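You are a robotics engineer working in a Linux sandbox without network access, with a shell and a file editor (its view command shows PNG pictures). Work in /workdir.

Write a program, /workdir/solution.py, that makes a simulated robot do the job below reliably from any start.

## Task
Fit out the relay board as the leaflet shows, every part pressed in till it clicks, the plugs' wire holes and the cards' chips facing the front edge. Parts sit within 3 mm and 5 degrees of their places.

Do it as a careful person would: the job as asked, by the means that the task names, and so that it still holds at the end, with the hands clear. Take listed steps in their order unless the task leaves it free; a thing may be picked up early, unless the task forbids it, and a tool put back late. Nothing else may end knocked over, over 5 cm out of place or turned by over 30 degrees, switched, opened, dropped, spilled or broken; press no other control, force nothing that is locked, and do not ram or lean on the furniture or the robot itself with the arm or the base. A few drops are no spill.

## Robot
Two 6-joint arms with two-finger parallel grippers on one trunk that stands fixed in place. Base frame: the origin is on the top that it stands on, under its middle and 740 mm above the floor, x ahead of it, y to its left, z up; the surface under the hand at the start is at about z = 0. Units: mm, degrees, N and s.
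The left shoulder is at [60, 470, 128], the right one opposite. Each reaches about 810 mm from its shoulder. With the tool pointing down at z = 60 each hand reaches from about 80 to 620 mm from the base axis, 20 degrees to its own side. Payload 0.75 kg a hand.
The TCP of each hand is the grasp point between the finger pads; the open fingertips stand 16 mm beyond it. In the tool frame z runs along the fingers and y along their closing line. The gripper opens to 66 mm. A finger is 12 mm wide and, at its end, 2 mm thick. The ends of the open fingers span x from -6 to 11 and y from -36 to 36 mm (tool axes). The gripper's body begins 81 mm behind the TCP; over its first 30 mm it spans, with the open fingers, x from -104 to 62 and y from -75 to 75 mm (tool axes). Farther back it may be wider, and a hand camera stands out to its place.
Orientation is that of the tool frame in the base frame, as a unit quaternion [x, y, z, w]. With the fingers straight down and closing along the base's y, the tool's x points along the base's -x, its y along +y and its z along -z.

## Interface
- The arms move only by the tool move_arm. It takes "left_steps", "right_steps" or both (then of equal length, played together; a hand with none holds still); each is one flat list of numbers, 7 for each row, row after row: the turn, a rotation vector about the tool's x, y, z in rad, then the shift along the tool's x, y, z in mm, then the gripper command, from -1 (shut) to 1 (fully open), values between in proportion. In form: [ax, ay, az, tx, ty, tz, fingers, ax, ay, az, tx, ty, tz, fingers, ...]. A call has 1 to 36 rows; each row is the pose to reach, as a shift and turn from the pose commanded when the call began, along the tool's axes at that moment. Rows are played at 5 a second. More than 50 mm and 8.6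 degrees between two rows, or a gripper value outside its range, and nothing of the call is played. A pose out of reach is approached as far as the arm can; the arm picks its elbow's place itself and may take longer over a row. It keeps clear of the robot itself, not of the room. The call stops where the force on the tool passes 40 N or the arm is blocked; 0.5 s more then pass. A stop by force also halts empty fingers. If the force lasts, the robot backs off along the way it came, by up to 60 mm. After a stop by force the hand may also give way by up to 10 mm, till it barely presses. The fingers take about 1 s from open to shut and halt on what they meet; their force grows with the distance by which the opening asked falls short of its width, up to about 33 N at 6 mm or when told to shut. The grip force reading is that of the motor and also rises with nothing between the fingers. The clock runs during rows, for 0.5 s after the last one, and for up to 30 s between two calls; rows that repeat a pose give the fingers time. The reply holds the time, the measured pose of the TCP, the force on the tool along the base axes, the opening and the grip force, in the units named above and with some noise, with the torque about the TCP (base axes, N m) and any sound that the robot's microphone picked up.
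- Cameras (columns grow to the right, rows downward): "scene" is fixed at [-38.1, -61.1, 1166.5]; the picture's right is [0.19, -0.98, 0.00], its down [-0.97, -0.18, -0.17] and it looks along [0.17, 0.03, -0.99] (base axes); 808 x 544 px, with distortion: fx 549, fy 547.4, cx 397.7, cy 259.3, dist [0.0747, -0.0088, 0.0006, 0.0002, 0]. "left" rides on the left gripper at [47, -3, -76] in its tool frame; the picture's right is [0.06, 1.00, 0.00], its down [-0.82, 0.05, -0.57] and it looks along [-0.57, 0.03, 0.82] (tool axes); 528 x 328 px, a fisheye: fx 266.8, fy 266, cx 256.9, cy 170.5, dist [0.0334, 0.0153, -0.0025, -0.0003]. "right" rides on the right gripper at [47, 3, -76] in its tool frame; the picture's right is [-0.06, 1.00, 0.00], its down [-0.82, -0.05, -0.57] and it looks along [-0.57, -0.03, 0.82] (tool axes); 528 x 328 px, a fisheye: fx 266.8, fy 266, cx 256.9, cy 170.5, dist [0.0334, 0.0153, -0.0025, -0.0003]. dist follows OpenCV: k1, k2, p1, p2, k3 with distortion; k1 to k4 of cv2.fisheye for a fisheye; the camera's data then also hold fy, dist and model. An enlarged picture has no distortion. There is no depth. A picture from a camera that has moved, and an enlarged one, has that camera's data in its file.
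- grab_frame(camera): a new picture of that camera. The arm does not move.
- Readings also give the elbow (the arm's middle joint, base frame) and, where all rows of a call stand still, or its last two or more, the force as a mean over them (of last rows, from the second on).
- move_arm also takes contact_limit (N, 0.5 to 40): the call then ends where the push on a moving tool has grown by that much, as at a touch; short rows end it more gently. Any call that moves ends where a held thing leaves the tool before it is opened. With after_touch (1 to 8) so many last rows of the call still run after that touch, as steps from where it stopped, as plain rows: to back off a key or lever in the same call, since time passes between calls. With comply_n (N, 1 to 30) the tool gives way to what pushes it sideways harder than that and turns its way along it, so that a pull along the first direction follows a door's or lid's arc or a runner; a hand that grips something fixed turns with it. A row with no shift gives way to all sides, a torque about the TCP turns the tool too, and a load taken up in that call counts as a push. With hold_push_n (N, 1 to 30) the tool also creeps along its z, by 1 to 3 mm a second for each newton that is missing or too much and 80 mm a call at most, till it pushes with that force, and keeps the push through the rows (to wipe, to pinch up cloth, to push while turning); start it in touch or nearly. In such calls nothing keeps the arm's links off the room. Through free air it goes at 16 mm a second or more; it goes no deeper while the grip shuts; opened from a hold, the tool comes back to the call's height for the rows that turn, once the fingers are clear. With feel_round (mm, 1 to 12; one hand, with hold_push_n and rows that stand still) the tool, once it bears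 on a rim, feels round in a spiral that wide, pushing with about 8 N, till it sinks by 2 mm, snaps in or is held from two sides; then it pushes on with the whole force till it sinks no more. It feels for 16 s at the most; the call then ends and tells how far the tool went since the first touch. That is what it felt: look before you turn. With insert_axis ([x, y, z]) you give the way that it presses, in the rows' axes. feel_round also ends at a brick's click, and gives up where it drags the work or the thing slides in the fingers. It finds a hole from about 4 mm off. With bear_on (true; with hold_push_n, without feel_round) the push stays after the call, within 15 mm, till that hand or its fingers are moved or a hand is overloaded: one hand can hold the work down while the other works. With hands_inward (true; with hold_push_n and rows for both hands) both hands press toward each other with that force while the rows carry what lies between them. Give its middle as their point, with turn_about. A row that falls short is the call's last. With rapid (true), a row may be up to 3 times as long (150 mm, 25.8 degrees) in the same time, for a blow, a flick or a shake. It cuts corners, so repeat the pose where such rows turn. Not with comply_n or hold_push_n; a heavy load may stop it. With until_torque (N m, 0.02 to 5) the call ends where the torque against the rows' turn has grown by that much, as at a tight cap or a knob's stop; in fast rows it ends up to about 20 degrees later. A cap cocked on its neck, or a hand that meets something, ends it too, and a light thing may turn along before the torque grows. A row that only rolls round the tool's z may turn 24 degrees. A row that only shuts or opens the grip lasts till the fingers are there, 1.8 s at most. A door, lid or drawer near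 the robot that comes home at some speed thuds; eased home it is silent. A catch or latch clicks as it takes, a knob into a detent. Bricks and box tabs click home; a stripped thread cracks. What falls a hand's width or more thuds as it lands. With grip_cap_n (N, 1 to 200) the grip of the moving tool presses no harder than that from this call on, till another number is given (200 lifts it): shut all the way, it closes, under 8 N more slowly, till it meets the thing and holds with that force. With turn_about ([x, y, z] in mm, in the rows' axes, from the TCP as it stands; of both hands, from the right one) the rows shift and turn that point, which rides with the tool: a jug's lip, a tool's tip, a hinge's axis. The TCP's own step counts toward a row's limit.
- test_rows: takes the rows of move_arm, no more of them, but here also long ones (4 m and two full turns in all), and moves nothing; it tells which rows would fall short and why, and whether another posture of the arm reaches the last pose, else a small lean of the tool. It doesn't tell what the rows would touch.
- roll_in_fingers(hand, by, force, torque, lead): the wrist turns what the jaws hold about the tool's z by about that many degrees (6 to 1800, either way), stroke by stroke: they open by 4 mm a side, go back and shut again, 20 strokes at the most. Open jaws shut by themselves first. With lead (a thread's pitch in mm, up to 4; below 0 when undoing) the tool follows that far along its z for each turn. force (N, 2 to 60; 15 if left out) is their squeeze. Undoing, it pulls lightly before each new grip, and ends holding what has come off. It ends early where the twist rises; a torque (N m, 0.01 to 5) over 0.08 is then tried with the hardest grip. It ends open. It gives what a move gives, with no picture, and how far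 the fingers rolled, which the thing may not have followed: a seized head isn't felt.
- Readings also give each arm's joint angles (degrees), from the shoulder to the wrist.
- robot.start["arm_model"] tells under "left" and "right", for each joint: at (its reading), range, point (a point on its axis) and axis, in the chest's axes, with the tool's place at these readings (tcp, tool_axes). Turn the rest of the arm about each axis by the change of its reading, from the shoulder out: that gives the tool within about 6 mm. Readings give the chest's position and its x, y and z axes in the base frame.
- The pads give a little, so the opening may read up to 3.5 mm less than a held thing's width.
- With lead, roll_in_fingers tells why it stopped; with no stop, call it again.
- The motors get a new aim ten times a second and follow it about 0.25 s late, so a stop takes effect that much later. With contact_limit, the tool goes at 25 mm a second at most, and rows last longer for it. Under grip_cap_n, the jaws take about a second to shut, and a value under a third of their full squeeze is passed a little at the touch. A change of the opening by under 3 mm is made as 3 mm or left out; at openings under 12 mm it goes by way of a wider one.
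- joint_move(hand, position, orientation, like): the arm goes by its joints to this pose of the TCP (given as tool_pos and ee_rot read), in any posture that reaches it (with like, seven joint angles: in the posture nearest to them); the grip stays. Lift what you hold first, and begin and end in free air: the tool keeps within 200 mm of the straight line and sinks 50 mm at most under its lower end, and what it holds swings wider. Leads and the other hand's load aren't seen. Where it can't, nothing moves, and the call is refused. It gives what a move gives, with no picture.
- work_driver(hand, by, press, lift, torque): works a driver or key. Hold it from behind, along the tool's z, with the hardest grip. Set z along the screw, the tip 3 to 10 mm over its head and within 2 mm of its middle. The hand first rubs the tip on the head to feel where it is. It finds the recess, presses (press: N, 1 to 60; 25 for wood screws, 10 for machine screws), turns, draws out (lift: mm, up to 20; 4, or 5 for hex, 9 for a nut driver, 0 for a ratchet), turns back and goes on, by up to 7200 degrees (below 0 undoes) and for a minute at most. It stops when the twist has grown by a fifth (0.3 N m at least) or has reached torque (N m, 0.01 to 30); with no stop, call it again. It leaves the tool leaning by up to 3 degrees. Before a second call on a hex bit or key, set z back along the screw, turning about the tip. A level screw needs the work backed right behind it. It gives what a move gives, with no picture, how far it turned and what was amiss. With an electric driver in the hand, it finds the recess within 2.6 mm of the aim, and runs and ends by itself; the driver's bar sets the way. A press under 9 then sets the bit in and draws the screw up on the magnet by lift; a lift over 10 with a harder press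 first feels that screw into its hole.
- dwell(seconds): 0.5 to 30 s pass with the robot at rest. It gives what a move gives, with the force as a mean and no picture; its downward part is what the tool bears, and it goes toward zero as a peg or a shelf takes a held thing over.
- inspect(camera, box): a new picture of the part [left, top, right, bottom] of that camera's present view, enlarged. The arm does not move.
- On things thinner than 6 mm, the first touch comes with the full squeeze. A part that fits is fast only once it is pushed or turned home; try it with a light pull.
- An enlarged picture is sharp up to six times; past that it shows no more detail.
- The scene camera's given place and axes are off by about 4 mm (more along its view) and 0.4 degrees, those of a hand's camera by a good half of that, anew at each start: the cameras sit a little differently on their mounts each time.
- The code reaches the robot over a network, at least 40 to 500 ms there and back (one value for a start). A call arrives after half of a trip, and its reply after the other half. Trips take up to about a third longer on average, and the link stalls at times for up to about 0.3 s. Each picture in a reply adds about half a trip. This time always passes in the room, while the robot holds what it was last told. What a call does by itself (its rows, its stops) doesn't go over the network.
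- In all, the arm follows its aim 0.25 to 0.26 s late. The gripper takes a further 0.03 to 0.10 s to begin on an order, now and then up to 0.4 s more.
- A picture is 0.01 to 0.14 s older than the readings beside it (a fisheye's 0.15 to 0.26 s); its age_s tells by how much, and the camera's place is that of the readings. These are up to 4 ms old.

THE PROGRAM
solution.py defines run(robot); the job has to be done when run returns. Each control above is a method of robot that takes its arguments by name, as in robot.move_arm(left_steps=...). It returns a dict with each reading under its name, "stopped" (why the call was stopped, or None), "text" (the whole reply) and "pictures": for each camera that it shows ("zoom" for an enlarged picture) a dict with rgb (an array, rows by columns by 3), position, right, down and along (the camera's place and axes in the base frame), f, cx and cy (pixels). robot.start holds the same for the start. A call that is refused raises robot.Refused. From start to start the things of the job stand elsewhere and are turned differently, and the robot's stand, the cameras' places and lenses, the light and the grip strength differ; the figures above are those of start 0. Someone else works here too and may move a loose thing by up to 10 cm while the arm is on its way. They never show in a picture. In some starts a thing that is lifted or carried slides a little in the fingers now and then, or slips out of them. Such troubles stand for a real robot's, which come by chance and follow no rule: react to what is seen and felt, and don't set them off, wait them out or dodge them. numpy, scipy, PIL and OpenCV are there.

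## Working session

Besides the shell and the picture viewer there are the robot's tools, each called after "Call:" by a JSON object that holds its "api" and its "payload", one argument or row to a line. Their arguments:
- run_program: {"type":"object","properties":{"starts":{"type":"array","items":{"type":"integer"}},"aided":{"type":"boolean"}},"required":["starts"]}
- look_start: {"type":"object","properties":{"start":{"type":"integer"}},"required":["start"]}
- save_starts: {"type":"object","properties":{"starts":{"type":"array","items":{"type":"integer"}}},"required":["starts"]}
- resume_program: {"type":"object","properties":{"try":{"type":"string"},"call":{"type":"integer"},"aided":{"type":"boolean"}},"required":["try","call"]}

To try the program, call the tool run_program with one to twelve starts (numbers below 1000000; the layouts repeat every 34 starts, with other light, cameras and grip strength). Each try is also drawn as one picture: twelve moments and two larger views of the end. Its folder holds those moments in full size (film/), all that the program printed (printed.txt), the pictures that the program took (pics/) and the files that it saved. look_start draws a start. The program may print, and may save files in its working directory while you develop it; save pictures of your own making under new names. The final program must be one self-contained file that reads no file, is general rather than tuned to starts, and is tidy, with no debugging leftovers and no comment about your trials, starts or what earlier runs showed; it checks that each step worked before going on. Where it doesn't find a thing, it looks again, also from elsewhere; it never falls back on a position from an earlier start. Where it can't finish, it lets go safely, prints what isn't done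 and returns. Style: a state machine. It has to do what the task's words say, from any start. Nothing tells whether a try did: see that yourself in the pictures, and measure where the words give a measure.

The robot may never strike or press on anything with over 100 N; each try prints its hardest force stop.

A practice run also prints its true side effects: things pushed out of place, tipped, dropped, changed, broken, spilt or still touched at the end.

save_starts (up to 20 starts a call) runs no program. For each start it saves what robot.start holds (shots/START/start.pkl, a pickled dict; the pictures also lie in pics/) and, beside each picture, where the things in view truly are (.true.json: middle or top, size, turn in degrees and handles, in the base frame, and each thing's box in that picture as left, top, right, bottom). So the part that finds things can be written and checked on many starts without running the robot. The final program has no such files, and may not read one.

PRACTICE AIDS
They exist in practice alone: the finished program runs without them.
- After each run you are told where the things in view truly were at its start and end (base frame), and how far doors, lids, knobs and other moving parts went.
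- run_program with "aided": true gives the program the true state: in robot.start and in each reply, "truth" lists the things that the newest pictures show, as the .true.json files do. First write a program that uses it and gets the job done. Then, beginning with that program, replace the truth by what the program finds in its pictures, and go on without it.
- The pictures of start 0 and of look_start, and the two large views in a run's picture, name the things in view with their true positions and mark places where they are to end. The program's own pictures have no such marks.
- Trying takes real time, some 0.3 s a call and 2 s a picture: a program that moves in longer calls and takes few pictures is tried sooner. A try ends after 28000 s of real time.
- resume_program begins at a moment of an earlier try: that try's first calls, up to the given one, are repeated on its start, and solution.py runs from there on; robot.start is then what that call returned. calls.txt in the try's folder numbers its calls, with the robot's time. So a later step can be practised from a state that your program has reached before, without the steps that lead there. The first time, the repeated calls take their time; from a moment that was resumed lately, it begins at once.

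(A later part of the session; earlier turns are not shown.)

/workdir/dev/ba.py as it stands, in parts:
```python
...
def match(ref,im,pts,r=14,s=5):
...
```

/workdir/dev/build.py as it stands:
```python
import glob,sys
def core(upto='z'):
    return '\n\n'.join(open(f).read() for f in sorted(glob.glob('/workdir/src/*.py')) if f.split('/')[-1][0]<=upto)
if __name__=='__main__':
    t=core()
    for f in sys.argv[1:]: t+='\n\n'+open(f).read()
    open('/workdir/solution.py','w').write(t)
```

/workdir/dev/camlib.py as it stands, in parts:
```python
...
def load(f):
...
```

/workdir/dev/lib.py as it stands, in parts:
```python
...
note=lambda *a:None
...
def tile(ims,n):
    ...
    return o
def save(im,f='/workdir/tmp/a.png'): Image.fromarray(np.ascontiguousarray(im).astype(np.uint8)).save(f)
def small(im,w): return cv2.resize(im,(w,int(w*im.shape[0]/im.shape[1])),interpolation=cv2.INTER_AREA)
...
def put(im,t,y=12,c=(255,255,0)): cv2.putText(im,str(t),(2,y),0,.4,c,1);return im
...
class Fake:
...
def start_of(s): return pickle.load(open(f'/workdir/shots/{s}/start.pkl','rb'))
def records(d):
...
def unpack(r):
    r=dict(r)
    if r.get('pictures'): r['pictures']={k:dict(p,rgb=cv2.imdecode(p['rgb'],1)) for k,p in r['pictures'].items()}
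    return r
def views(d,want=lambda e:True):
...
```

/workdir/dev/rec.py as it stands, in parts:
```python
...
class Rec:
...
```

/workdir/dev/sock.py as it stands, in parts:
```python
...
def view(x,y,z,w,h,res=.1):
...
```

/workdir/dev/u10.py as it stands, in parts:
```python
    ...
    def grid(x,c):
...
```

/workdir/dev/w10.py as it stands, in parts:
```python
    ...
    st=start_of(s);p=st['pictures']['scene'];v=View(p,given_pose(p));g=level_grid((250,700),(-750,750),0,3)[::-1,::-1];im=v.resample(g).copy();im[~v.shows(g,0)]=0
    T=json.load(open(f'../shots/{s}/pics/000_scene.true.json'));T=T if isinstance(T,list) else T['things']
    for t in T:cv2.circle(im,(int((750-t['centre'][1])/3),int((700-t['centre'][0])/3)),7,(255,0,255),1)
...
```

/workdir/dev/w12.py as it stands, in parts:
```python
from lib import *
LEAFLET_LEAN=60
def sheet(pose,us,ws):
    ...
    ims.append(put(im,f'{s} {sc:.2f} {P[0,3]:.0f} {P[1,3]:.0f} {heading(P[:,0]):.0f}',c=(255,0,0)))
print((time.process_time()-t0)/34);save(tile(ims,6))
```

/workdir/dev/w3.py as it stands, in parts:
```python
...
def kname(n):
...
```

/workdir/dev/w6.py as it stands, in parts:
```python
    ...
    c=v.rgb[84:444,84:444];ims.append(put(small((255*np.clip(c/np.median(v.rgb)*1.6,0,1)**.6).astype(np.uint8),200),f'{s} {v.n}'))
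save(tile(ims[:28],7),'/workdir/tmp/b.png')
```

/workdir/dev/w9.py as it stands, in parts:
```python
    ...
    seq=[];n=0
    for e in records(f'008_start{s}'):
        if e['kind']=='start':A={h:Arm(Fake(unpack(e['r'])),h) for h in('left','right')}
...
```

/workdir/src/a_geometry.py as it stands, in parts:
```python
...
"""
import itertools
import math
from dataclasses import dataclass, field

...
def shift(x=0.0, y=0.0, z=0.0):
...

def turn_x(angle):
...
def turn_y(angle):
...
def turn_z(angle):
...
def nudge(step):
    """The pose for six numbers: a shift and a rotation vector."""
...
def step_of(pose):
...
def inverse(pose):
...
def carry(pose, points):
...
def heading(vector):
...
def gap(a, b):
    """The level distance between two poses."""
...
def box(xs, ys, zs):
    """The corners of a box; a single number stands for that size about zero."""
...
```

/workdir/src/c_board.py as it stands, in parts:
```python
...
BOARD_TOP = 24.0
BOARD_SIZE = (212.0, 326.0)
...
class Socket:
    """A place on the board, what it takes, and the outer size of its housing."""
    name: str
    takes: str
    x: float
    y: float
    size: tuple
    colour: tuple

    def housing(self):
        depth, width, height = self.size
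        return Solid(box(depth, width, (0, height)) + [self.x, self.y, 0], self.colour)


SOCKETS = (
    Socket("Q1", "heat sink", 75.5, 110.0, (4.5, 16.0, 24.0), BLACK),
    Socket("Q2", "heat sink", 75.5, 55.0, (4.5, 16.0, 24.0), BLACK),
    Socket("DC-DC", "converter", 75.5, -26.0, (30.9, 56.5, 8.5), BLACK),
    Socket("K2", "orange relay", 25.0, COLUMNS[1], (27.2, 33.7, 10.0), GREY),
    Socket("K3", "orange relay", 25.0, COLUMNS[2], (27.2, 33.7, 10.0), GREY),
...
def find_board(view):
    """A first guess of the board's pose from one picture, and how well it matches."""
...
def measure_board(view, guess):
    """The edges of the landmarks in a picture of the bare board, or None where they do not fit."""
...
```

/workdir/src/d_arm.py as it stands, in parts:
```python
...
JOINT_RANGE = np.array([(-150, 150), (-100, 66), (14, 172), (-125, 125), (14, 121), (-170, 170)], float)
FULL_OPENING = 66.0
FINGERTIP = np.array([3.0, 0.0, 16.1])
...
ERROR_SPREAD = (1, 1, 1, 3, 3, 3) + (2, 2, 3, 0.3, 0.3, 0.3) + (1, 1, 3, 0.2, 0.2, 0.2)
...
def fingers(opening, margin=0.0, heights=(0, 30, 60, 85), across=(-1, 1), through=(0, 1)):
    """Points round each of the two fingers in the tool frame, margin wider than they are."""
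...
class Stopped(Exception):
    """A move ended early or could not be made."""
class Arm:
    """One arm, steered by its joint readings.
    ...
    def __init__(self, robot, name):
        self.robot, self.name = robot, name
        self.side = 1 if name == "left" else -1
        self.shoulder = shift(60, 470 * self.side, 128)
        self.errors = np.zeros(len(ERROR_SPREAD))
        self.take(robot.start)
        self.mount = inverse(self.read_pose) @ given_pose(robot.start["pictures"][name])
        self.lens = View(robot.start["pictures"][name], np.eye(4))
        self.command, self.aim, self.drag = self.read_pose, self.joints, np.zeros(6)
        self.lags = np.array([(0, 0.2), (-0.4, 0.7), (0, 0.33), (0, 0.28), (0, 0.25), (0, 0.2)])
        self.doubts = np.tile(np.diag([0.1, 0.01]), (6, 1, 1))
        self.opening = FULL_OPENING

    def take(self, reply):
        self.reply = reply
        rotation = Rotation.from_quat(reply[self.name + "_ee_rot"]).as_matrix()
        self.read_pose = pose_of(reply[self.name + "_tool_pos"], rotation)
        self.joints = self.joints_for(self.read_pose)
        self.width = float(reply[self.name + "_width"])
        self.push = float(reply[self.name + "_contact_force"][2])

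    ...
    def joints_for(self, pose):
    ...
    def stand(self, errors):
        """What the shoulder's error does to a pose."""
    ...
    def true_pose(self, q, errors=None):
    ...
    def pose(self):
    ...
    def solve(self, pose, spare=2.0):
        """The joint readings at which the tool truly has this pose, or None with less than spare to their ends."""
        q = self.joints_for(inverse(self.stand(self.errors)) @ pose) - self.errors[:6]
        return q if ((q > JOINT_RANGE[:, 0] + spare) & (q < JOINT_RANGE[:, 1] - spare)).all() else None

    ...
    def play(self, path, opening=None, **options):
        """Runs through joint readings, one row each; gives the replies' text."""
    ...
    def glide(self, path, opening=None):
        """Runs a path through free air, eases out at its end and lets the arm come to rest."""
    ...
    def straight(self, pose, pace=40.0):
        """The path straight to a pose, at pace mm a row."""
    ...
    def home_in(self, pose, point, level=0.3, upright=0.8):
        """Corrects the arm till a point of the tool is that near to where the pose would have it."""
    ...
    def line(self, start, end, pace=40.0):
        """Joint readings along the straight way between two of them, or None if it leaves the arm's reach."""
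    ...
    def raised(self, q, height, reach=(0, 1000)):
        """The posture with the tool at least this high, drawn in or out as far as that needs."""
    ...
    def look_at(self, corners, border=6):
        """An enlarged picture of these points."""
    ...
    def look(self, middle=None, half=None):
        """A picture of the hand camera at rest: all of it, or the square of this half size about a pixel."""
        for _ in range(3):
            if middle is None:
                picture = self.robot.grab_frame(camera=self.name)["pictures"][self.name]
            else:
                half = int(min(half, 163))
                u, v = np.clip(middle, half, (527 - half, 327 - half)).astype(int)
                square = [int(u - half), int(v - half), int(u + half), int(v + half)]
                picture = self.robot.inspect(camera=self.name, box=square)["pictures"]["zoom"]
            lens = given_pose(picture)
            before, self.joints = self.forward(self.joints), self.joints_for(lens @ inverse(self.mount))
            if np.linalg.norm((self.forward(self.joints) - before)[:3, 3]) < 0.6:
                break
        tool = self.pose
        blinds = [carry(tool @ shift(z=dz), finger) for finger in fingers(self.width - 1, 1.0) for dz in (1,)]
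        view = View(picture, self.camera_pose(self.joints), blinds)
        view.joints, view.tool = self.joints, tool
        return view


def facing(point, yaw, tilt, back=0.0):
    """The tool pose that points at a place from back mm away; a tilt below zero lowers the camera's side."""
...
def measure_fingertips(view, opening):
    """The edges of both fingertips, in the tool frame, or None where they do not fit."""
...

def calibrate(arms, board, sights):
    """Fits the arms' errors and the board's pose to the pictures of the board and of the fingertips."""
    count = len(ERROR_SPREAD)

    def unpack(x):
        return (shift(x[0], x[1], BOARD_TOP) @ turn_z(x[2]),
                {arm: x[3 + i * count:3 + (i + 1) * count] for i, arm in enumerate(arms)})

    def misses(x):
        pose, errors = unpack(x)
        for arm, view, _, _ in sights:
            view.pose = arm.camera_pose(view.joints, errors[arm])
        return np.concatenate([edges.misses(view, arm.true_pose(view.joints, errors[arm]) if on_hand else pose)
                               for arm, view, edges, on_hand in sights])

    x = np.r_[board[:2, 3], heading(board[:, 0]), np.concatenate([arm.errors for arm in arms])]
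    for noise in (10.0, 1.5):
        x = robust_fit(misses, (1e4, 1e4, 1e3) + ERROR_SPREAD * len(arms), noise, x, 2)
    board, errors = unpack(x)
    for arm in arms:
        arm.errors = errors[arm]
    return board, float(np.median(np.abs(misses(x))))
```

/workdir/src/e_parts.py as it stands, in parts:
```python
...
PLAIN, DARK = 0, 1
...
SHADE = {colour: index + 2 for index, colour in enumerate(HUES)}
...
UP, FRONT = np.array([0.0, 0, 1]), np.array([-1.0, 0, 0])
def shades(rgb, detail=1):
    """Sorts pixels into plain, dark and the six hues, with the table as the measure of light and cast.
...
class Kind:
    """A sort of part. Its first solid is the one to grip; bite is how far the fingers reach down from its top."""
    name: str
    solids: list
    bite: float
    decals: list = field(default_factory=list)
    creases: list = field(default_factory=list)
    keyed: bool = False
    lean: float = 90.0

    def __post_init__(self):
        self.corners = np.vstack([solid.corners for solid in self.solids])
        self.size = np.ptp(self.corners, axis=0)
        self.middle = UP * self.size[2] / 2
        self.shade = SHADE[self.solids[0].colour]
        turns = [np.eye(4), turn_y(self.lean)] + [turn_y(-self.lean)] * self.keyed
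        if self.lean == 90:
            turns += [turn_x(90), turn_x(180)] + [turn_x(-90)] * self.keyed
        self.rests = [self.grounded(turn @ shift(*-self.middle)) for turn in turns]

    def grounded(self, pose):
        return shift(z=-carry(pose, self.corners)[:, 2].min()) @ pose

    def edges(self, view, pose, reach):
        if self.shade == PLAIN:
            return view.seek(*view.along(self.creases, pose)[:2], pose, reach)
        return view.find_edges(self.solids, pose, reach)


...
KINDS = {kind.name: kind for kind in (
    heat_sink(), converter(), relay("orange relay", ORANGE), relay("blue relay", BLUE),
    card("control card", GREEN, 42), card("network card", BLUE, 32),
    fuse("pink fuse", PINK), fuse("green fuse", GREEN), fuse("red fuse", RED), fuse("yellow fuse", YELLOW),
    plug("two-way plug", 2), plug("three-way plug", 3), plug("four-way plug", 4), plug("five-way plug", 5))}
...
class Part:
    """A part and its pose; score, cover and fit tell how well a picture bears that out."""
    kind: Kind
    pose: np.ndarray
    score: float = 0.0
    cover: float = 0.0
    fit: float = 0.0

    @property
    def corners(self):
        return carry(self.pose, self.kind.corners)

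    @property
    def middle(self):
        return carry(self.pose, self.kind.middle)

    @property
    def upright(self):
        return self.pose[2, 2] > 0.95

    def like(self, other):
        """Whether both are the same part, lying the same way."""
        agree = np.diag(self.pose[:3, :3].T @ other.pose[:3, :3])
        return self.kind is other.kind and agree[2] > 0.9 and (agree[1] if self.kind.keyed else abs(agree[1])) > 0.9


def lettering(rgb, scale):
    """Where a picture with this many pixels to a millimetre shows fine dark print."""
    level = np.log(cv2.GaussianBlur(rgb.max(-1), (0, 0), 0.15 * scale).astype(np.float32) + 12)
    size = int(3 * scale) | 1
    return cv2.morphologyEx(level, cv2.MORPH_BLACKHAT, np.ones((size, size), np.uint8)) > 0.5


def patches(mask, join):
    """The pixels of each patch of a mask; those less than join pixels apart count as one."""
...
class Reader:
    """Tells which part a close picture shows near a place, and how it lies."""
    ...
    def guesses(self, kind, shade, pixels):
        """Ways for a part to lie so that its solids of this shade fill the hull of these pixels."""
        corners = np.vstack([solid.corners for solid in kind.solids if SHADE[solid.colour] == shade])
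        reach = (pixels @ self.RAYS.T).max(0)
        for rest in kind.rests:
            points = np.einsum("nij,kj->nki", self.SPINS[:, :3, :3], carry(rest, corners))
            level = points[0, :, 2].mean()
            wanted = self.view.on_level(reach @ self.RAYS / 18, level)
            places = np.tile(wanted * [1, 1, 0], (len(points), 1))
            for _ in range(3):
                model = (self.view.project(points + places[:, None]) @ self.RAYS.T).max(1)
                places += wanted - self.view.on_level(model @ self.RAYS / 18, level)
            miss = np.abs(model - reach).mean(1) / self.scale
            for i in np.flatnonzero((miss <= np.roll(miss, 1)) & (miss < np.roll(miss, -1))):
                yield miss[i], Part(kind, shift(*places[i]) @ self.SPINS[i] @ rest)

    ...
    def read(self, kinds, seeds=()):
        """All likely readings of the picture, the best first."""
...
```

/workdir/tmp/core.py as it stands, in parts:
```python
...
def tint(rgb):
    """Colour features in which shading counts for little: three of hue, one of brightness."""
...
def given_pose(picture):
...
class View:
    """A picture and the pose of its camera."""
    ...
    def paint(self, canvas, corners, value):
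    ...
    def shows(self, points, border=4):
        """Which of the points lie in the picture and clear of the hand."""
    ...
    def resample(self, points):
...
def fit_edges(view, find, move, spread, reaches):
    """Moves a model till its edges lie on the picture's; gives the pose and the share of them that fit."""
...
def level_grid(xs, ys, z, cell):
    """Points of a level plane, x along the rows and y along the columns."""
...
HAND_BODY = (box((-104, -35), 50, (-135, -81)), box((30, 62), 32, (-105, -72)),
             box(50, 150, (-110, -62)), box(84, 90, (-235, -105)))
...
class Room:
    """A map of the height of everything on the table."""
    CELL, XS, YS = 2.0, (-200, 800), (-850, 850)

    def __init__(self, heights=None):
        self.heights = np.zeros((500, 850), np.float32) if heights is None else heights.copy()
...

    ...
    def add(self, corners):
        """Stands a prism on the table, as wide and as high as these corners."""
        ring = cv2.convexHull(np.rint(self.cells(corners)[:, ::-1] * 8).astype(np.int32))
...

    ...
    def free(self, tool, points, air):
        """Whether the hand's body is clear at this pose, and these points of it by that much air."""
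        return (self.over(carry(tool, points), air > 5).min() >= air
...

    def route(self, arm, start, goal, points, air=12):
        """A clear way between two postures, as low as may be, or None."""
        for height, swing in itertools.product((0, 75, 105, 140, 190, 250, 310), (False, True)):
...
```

View /workdir/tmp/a.png

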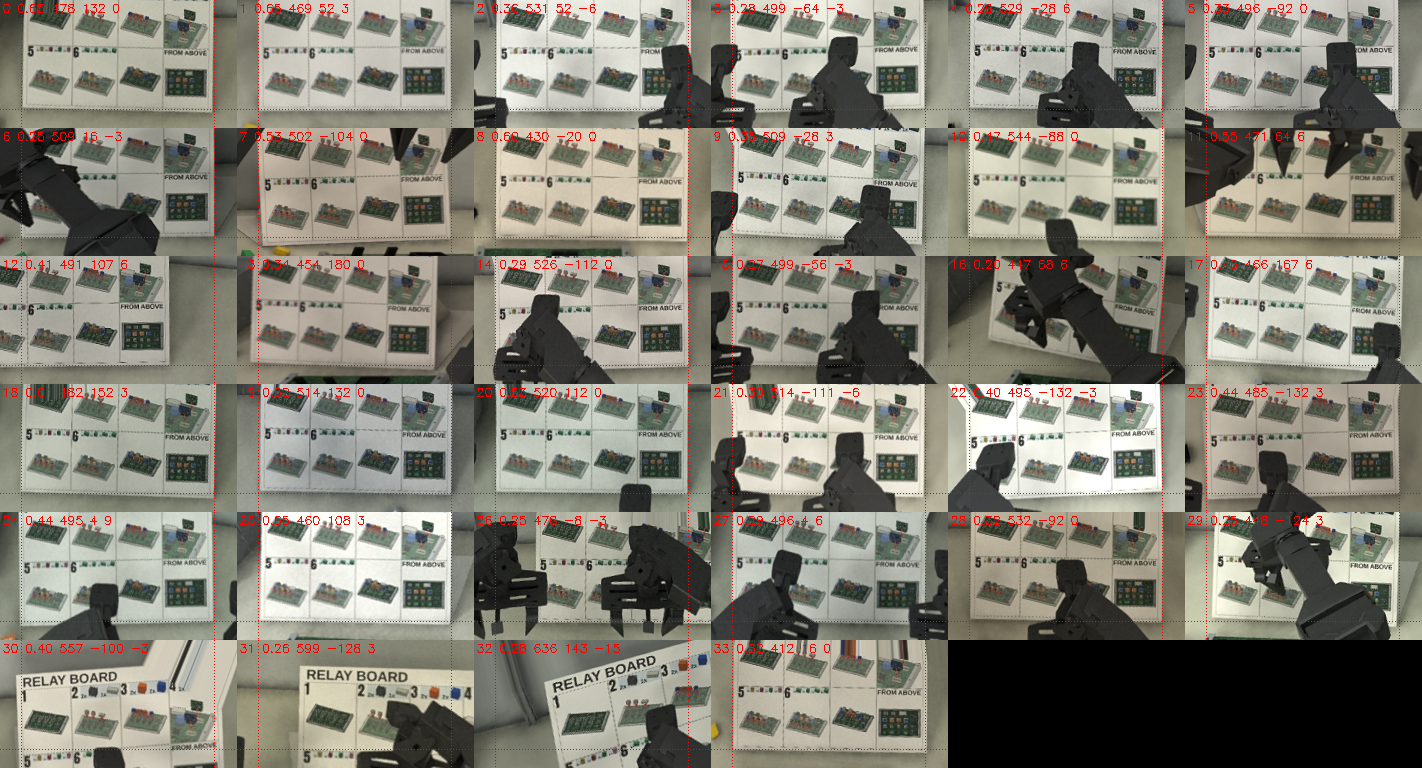

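```bash
cd /workdir; cat > src/f_room.py <<'E'
# ---------------------------------------------------------------- what stands in the way

LEAFLET_WIDTH, LEAFLET_LENGTH = 424.0, 325.0
TALLEST_PART = 46.0


def leaflet_points(pose, us, ws):
    """Points of the leaning sheet, u to the left along its foot and w up its slope."""
    u, w = np.meshgrid(us, ws)
    return carry(pose, np.dstack([w * 0.5, u, w * 0.866]))


def find_leaflet(view):
    """The pose of the leaflet's foot, found by its two rows of green pictures, and how well they match."""
    us, ws = np.arange(-440.0, 441, 5), np.arange(0.0, 235, 5)
    u, w = np.meshgrid(us[abs(us) <= 230], ws)
    model = np.zeros(u.shape, np.float32)
    for row, inks in ((68, (0.5, 0.5, 0.8, 1.0)), (196, (1.0, 0.6, 0.6, 0.7))):
        for column, ink in zip((154, 52, -50, -152), inks):
            model[(abs(u - column) < 36) & (abs(w - row) < 20)] = ink
    model = cv2.GaussianBlur(model, (0, 0), 1.0)
    best = (None, -1.0)
    for x, yaw in itertools.product(range(370, 620, 7), range(-15, 16, 3)):
        points = leaflet_points(shift(x) @ turn_z(yaw), us, ws)
        features = tint(view.resample(points))
        green = features[..., 1] - features[..., 0]
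        green = (green - np.median(green)).clip(0, 0.15) * view.shows(points)
        scores = cv2.matchTemplate(green, model, cv2.TM_CCOEFF_NORMED)[0]
        if scores.max() > best[1]:
            best = (shift(x) @ turn_z(yaw) @ shift(y=us[scores.argmax()] + 230), scores.max())
    return best


def surface_points(corners, spacing):
    """Points all over the box round these corners."""
    low, high = corners.min(0), corners.max(0)
    axes = [np.linspace(a, b, int((b - a) / spacing) + 2) for a, b in zip(low, high)]
    points = np.array(list(itertools.product(*axes)))
    return points[((points == low) | (points == high)).any(1)]


BODY_POINTS = np.vstack([surface_points(corners, 26) for corners in HAND_BODY])


@functools.lru_cache(None)
def finger_points(opening, margin):
    return np.vstack(fingers(opening, margin, (0, 5, 10, 16, 23, 31, 40, 50, 60, 70), (-1, -0.35, 0.35, 1), (0, 0.5, 1)))


class Room:
    """A map of the height of everything on the table."""
    CELL, XS, YS = 2.0, (-200, 800), (-850, 850)

    def __init__(self, heights=None):
        self.heights = np.zeros((500, 850), np.float32) if heights is None else heights.copy()
        self.wide = None

    def cells(self, points):
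        return (points[..., :2] - (self.XS[0], self.YS[0])) / self.CELL

    def add(self, corners):
        """Stands a prism on the table, as wide and as high as these corners."""
        ring = cv2.convexHull(np.rint(self.cells(corners)[:, ::-1] * 8).astype(np.int32))
        mask = cv2.fillConvexPoly(np.zeros(self.heights.shape, np.uint8), ring, 1, shift=3) > 0
        self.heights[mask] = np.maximum(self.heights[mask], corners[:, 2].max())
        self.wide = None

    def at(self, chart, points):
        rows, columns = np.moveaxis(np.rint(self.cells(points)).astype(int), -1, 0)
        return chart[rows.clip(0, 499), columns.clip(0, 849)]

    def over(self, points, wide=False):
        """How far the lowest of the points lies above the map; wide counts all within 14 mm of them."""
        if wide and self.wide is None:
            self.wide = cv2.dilate(self.heights, cv2.getStructuringElement(cv2.MORPH_ELLIPSE, (15, 15)))
        return (points[..., 2] - self.at(self.wide if wide else self.heights, points)).min()

    def free(self, tool, points, air):
        """Whether the hand's body is clear at this pose, and these points of it by that much air."""
        return (self.over(carry(tool, points), air > 5) >= air
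                and self.over(carry(tool, BODY_POINTS), True) >= max(air, 6))

    def route(self, arm, start, goal, points):
        """A clear way between two postures, as low as may be, or None."""
        ends = [arm.true_pose(q) for q in (start, goal)]
        for height, swing in itertools.product((0, 110, 140, 190, 250, 310), (False, True)):
            stops = [start, arm.raised(start, height), arm.raised(goal, height), goal]
            if stops[1] is None or stops[2] is None:
                continue
            if swing:
                stops.insert(2, arm.raised((stops[1] + stops[2]) / 2, height, reach=(230, 330)))
                if stops[2] is None:
                    continue
            pairs = [(a, b) for a, b in zip(stops, stops[1:]) if a is not b]
            legs = [arm.line(a, b, 25) for a, b in pairs]
            if None in legs:
                continue
            poses = (arm.true_pose(q) for leg in legs for q in leg)
            if all(self.free(pose, points, 10) or any(near(pose, end) for end in ends) for pose in poses):
                legs = [arm.line(a, b) for a, b in pairs]
                if None not in legs:
                    return sum(legs, [])
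        return None


def near(pose, end):
    """Whether a pose is that of a route's end, or no more than a rise from it."""
    return gap(pose, end) < 12 and pose[2, 3] > end[2, 3] - 1 and np.abs(pose - end)[:3, :3].max() < 0.06


def column(x, y, radius, height):
    return np.array([(x + radius * math.cos(a), y + radius * math.sin(a), z)
                     for a in np.radians(np.arange(0, 360, 20)) for z in (0, height)])


ROBOT_BODY = [column(0, 0, 50, 50), column(0, 0, 34, 105), column(-10, 0, 28, 900)] + [
    column(60, y, radius, height) for y in (470, -470) for radius, height in ((105, 30), (75, 200))]


class Survey:
    """Reads wide pictures of the table for places where parts may lie, and for tall things behind them."""
    CELL, XS, YS = 1.5, (-30, 640), (-680, 680)

    def __init__(self, view, hidden):
        for corners in hidden:
            view.paint(view.blind, corners, 1)
        self.grid = level_grid(self.XS, self.YS, 11.0, self.CELL)
        eye = view.pose[:3, 3]
        self.shown = view.shows(self.grid) & (np.linalg.norm(self.grid[..., :2] - eye[:2], axis=2) < 1.3 * eye[2])
        self.rgb = view.resample(self.grid)
        self.rgb[~self.shown] = 0
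        self.shades = shades(self.rgb)

    def spots(self):
        """The shade and the place of each patch that could be a part."""
        found = []
        for shade in (*set(SHADE.values()),):
            if shade == PLAIN:
                mask = lettering(self.rgb, 2.0, 0.25) & (self.shades <= DARK)
                mask &= cv2.erode(self.shown.astype(np.uint8), np.ones((7, 7))) > 0
                mask &= cv2.blur((self.shades > PLAIN).astype(np.float32), (15, 15)) < 0.15
            else:
                mask = (self.shades == shade) & self.shown
            least = {PLAIN: 70, DARK: 300}.get(shade, 70)
            for cells in patches(mask, 3):
                if least < len(cells) * self.CELL ** 2 < 4000 and np.ptp(cells, axis=0).max() * self.CELL < 95:
                    found.append((shade, self.grid[tuple(cells.T)].mean(0).astype(float)))
        return found

    def tall_things(self, beyond):
        """The corners of each large dark thing farther ahead than beyond."""
        level = cv2.blur(self.rgb.mean(2), (5, 5))
        table = np.median(level[self.shown & (self.shades == PLAIN)])
        dark = ((level < 0.72 * table) & self.shown & (self.grid[..., 0] > beyond)).astype(np.uint8)
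        dark = cv2.morphologyEx(dark, cv2.MORPH_OPEN, np.ones((29, 29)))
        return [self.grid[tuple(cells.T)] * [1, 1, 0] + [0, 0, 130] for cells in patches(dark, 1)]
E
sed -i 's/^import itertools/import functools\nimport itertools/' src/a_geometry.py
python - <<'E'
p='/workdir/src/e_parts.py';t=open(p).read()
t=t.replace('def lettering(rgb, scale):','def lettering(rgb, scale, depth=0.5):').replace('np.uint8)) > 0.5','np.uint8)) > depth')
open(p,'w').write(t)
E
cd dev; python - <<'E'
t=open('w12.py').read();a=t.index('LEAFLET_LEAN');b=t.index('ims=[]');open('w12.py','w').write(t[:a]+'sheet=leaflet_points\n'+t[b:].replace('2.2','3').replace('tile(ims,6)','tile(ims,9)'))
E
python w12.py; cat > w13.py <<'E'
from lib import *
ims=[]
for s in (0,3,13,22,26,29):
    board=[e for e in records(f'008_start{s}') if e['kind']=='board'][0]['board']
    p=start_of(s)['pictures']['scene'];L,_=find_leaflet(View(p,given_pose(p)))
    T=json.load(open(f'../shots/{s}/pics/000_scene.true.json'));T=T if isinstance(T,list) else T['things']
    hid=[carry(board,box(216,330,(-24,10))),leaflet_points(L,[-220,220],[-5,325]).reshape(-1,3)]+ROBOT_BODY[:2]+ROBOT_BODY[3:]
    M=None;S=[];t0=time.process_time();tall=[]
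    for v in views(f'008_start{s}',lambda e:e['tag']=='survey'):
        v.blind[:]=0;v.blind[98:]=1;u=Survey(v,hid);S+=u.spots();tall+=u.tall_things(400)
        M=u.rgb.copy() if M is None else np.where(u.shown[...,None],u.rgb,M)
    print(s,len(S),time.process_time()-t0)
    px=lambda P:(int((P[1]+680)/1.5),int((P[0]+30)/1.5))
    for t in T:cv2.circle(M,px(t['centre']),20,(255,255,255),1)
    for sh,P in S:cv2.circle(M,px(P),5+4*(sh<2),[(255,0,0),(0,255,255)][sh] if sh<2 else (255,0,255),2)
    for c in tall:cv2.polylines(M,[cv2.convexHull(np.array([px(P) for P in c]))],True,(255,255,0),2)
    ims.append(put(small(M[::-1,::-1].copy(),720),s))
save(tile(ims,2),'/workdir/tmp/b.png')
E
python w13.py
```

```text
1.5309247824411765
0 52 3.3530316749999995
3 50 4.018551997
13 42 3.968774635000001
22 51 3.9302726910000025
26 50 3.841116110999998
29 49 3.8735402259999994
```

View /workdir/tmp/a.png

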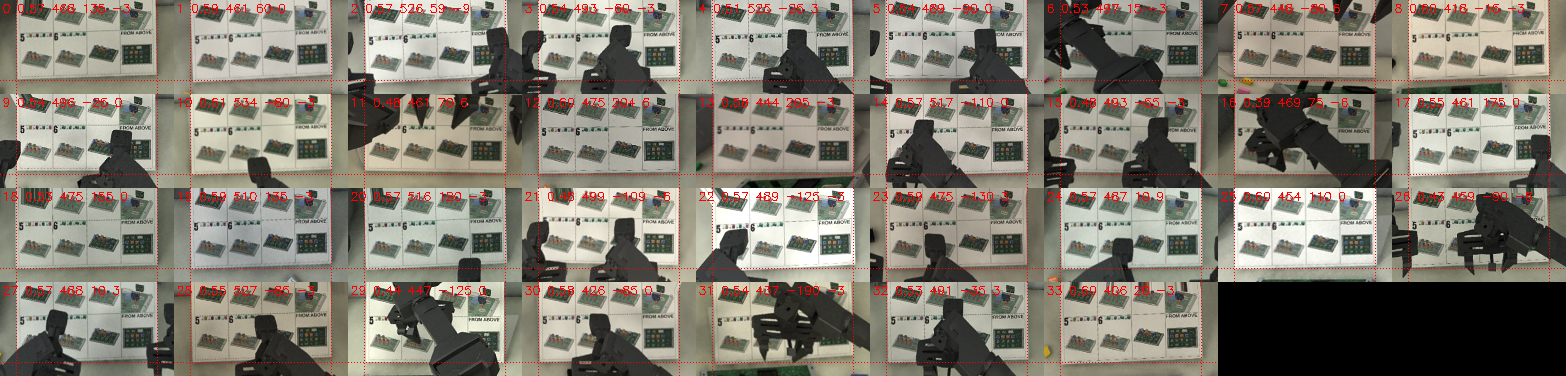

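View /workdir/tmp/b.png

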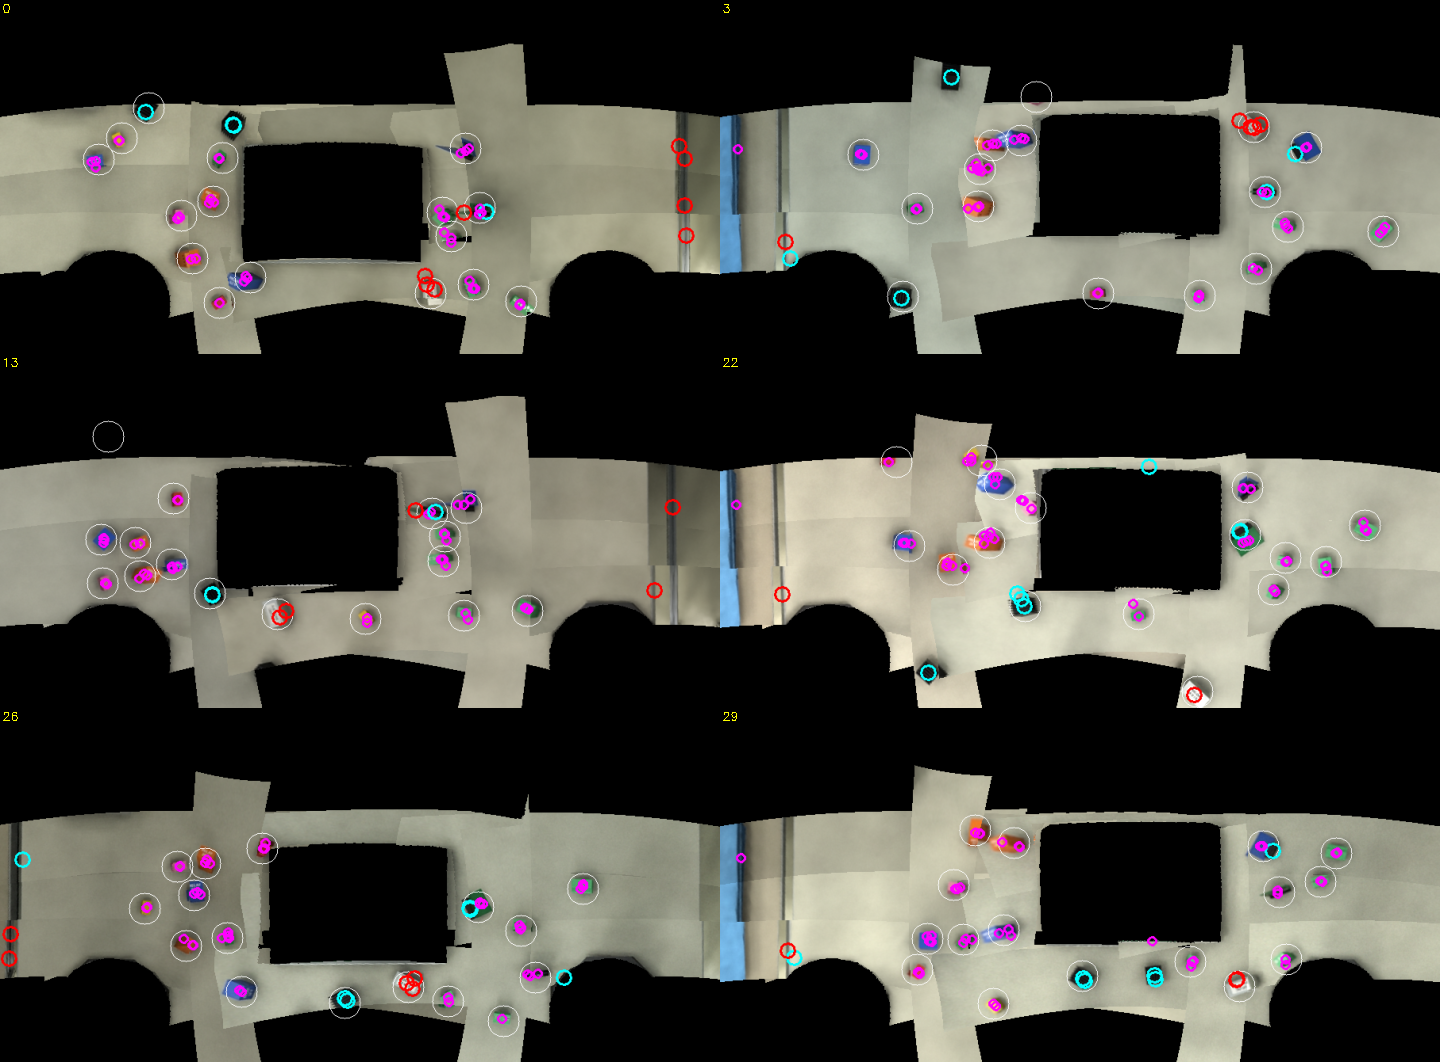

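```bash
cd /workdir; python - <<'E'
p='src/e_parts.py';t=open(p).read()
t=t.replace('''    """A sort of part. Its first solid is the one to grip; bite is how far the fingers reach down from its top."""''','''    """A sort of part; bite is how far the fingers reach down it, lean how far it tips over to lie."""''')
t=t.replace('''        turns = [np.eye(4), turn_y(self.lean)] + [turn_y(-self.lean)] * self.keyed
        if self.lean == 90:
            turns += [turn_x(90), turn_x(180)] + [turn_x(-90)] * self.keyed
        self.rests = [self.grounded(turn @ shift(*-self.middle)) for turn in turns]
''','''        self.body = np.vstack([solid.corners for solid in self.solids if solid.corners[:, 2].max() > self.middle[2]])
        turns = [np.eye(4), turn_y(self.lean), turn_y(-self.lean)]
        if self.lean == 90:
            turns = turns[:2] + [turn_x(90), turn_x(180), turns[2], turn_x(-90)]
        self.rests = [self.grounded(turn @ shift(*-self.middle)) for turn in turns]
        self.distinct_rests = self.rests if self.keyed else self.rests[:4]
''')
t=t.replace("for rest in kind.rests:","for rest in kind.distinct_rests:")
open(p,'w').write(t)
p='src/d_arm.py';t=open(p).read()
t=t.replace('''        self.errors = np.zeros(len(ERROR_SPREAD))
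''','''        self.errors, self.unstand = np.zeros(len(ERROR_SPREAD)), np.eye(4)
''').replace("self.joints_for(inverse(self.stand(self.errors)) @ pose)","self.joints_for(self.unstand @ pose)").replace("        arm.errors = errors[arm]\n","        arm.errors, arm.unstand = errors[arm], inverse(arm.stand(errors[arm]))\n")
t=t.replace("blinds = [carry(tool @ shift(z=dz), finger) for finger in fingers(self.width - 1, 1.0) for dz in (1,)]","blinds = [carry(tool @ shift(z=1), finger) for finger in fingers(self.width - 1, 1.0)]")
open(p,'w').write(t)
p='src/c_board.py';t=open(p).read()
t=t.replace('''    colour: tuple

    def housing(self):''','''    colour: tuple
    floor: float = 1.5

    def seat(self):
        """The pose, on the board, of a part that is home."""
        return shift(self.x, self.y, self.floor)

    def housing(self):''')
open(p,'w').write(t)
E
cat > src/g_plan.py <<'E'
# ---------------------------------------------------------------- planning

GRIP_GAP = 6.0
STAND_OFF, LIFT = 76.0, 62.0
SMALL_TILTS, LARGE_TILTS = (0, -12, 12, -24, 24), (-54, -50, -46, -42, -36, 36, 40, 44)


@dataclass
class Move:
    """Which arm takes a part, by which hold (the tool's pose in the part's frame), and where it puts it."""
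    arm: Arm
    hold: np.ndarray
    span: float
    cost: float
    target: np.ndarray = None
    inserts: bool = False


def holds(part, tilts):
    """The holds on a resting part: closing along each of its level axes, tilted about that axis."""
    kind, body = part.kind, carry(part.pose, part.kind.body)
    lying_card = kind.lean != 90 and not part.upright
    centre = carry(part.pose, UP * 18) if lying_card else (body.min(0) + body.max(0)) / 2
    if not lying_card:
        centre[:2] = carry(part.pose, (kind.body.min(0) + kind.body.max(0)) / 2)[:2]
    top = centre[2] + 1 if lying_card else body[:, 2].max()
    for axis, span in enumerate(np.ptp(kind.body, axis=0)):
        if abs(part.pose[2, axis]) > 0.05 or span < 6:
            continue
        for turn, tilt in itertools.product((-90, 90), tilts):
            slant = math.radians(tilt)
            tip = max(top - kind.bite, 0.3 if lying_card else 2.0) + 5.6 * abs(math.sin(slant))
            middle = (top + tip) / 2
            tool = facing((*centre[:2], middle), heading(part.pose[:, axis]) + turn, tilt, (tip - middle) / math.cos(slant))
            yield inverse(part.pose) @ tool @ shift(*-FINGERTIP), span, abs(tilt) / 12 + 0.5 * (axis != 1)


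class Planner:
    """Finds the next move that brings a part nearer to its socket."""

    def __init__(self, arms, room, part, seat, rng):
        self.arms, self.room, self.part, self.rng = arms, room, part, rng
        kind = part.kind
        self.fits = []
        for hold, span, cost in holds(Part(kind, kind.rests[0]), SMALL_TILTS):
            for arm, target in itertools.product(arms, [seat] + [seat @ turn_z(180)] * (not kind.keyed)):
                effort = self.effort(arm, target @ hold, span)
                if effort is not None:
                    self.fits.append(Move(arm, hold, span, cost + 2 * effort, target, True))
        self.fits.sort(key=lambda move: move.cost)

    def effort(self, arm, tool, span):
        """How awkward it is to grip or let go at this pose, or None where it cannot be done."""
        q = arm.solve(tool, 5)
        points = finger_points(round(min(span + 2 * GRIP_GAP, FULL_OPENING)), 2.5)
        if q is None or not self.room.free(tool, points, -1.6):
            return None
        for away in (shift(z=LIFT) @ tool, tool @ shift(z=-STAND_OFF), tool @ shift(z=-25)):
            if arm.solve(away, 4) is None or not self.room.free(away, points, -1.6):
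                return None
        cramped = np.maximum(20 - np.minimum(q - JOINT_RANGE[:, 0], JOINT_RANGE[:, 1] - q), 0).sum() / 15
        return cramped + max(50 - q[2], 0) / 10 + max(18 - self.room.over(carry(tool, BODY_POINTS), True), 0) / 4

    def insertion(self, part):
        """The best move from this pose straight into the socket, or None."""
        best = None
        for move in self.fits if part.upright else ():
            if best is not None and move.cost >= best.cost:
                break
            effort = self.effort(move.arm, part.pose @ move.hold, move.span)
            if effort is not None and (best is None or move.cost + effort < best.cost):
                best = replace(move, cost=move.cost + effort)
        return best

    def pickups(self, part, tilts):
        for (hold, span, cost), arm in itertools.product(holds(part, tilts), self.arms):
            effort = self.effort(arm, part.pose @ hold, span)
            if effort is not None:
                yield Move(arm, hold, span, cost + effort)

    def righting(self, part):
        """A hold by which a lying part could be stood up from this pose, or None."""
        steep = [move for move in self.pickups(part, LARGE_TILTS) if move.hold[2, 2] < -0.57]
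        return min(steep, key=lambda move: move.cost, default=None)

    def spots(self, arm, onward):
        """Free places that the arm can reach, and one of the onward arms too; the handiest first."""
        grid = level_grid((60, 440), (-480, 481), 0, 20).reshape(-1, 3).astype(float)
        space = self.room.CELL * cv2.distanceTransform((self.room.heights == 0).astype(np.uint8), cv2.DIST_L2, 3)
        space = self.room.at(space, grid)
        reaches = [np.min([np.linalg.norm((grid - a.shoulder[:3, 3])[:, :2], axis=1) for a in arms], 0)
                   for arms in ([arm], onward)]
        cost = (np.maximum(75 - space, 0) / 20 + np.linalg.norm(grid - self.part.middle, axis=1) / 250
                + sum(np.maximum(abs(reach - 350) - 110, 0) / 50 for reach in reaches) + self.rng.random(len(grid)))
        usable = (space > np.linalg.norm(self.part.kind.size[:2]) / 2 + 8) & (np.max(reaches, 0) < 690)
        return grid[usable][np.argsort(cost[usable])][:70]

    def staging(self, pickups, rests, onward, then):
        """The best of the pickups that sets the part down in one of these rests where then finds a next move."""
        found = []
        for arm in self.arms:
            ways = [(move, rest) for move in pickups for rest in rests if move.arm is arm
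                    and (rest @ move.hold)[2, 2] < -0.57 and abs((rest @ move.hold)[2, 1]) < 0.12]
            ways = sorted(ways, key=lambda way: way[0].cost)[:10]
            for rank, spot in enumerate(self.spots(arm, onward) if ways else ()):
                if len(found) >= 12:
                    break
                for yaw, (move, rest) in itertools.product(np.arange(0, 360, 30) + 30 * self.rng.random(), ways):
                    target = shift(*spot) @ turn_z(yaw) @ rest
                    effort = self.effort(arm, target @ move.hold, move.span)
                    following = None if effort is None else then(Part(self.part.kind, target))
                    if following is not None:
                        found.append(replace(move, cost=move.cost + effort + following.cost + rank / 20, target=target))
        return min(found, key=lambda move: move.cost, default=None)

    def carry_on(self, pickups):
        """The best place to put the part down, for these ways of picking it up."""
        rests, inserters = self.part.kind.rests, list({move.arm for move in self.fits}) or self.arms

        def any_pickup(part):
            return next(self.pickups(part, (0,)), None)

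        return (self.staging(pickups, rests[:1], inserters, self.insertion)
                or (None if self.part.upright else self.staging(pickups, rests[:1], self.arms, any_pickup)
                    or self.staging(pickups, rests[1:], self.arms, self.righting))
                or self.staging(pickups, rests, self.arms, any_pickup))

    def next_move(self):
        return self.insertion(self.part) or self.carry_on(list(self.pickups(self.part, SMALL_TILTS + LARGE_TILTS)))
E
sed -i 's/^from dataclasses import dataclass, field/from dataclasses import dataclass, field, replace/' src/a_geometry.py
cat > src/h_job.py <<'E'
# ---------------------------------------------------------------- the job

CALIBRATION_VIEWS = ((0, 0, 0, 190), (55, 5, 10, 150), (-55, 5, -10, 150), (0, -25, 0, 130), (0, 25, 0, 170),
                     (100, 10, 0, 190), (-25, -10, 22, 230), (25, 0, -22, 120), (-100, 15, 0, 150))
SURVEY_VIEWS = ((500, 400, 0, -20), (470, 200, 0, -15), (370, 230, 0, 0), (270, 230, 0, 10), (160, 130, 0, 10),
                (60, 190, -20, 15), (130, 260, -90, 10), (230, 480, 0, 10), (360, 480, 0, 5), (170, 640, 45, 10))
OPEN_HAND = finger_points(66, 2.5)


class Job:
    """The state machine: each state does its step, checks it and names the next state."""

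    def __init__(self, robot):
        self.robot = robot
        self.arms = [Arm(robot, name) for name in ("left", "right")]
        self.rng = np.random.default_rng(0)
        self.board = self.leaflet = None
        self.furniture = Room()
        self.loose, self.mounted = [], {}
        self.tries = collections.Counter()
        self.parked = set()
        self.socket = self.part = self.move = None
        self.held = False

    def run(self):
        state = self.locate
        while state is not None:
            note('STATE', state.__name__)
            try:
                state = state()
            except Stopped as trouble:
                print(f"{state.__name__}: {trouble}")
                note('STOPPED', trouble)
                state = self.recover

    # ------------------------------------------------------------ moving about

    def room(self, without=None):
        room = Room(self.furniture.heights)
        for part in self.loose + list(self.mounted.values()):
            if part is not without:
                room.add(part.corners)
        return room

    def airspace(self):
        """The room as if the tallest part might stand anywhere."""
        room = self.room(self.part if self.held else None)
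        np.maximum(room.heights, TALLEST_PART, out=room.heights)
        return room

    def way(self, arm, pose, points=OPEN_HAND):
        goal = arm.solve(pose)
        return None if goal is None else self.airspace().route(arm, arm.aim, goal, points)

    def travel(self, arm, path, opening=None):
        """Takes a path through the air, once the other arm is out of the way."""
        if path is None:
            raise Stopped("no clear way")
        for other in self.arms:
            if other is not arm:
                self.park(other)
        self.parked.discard(arm)
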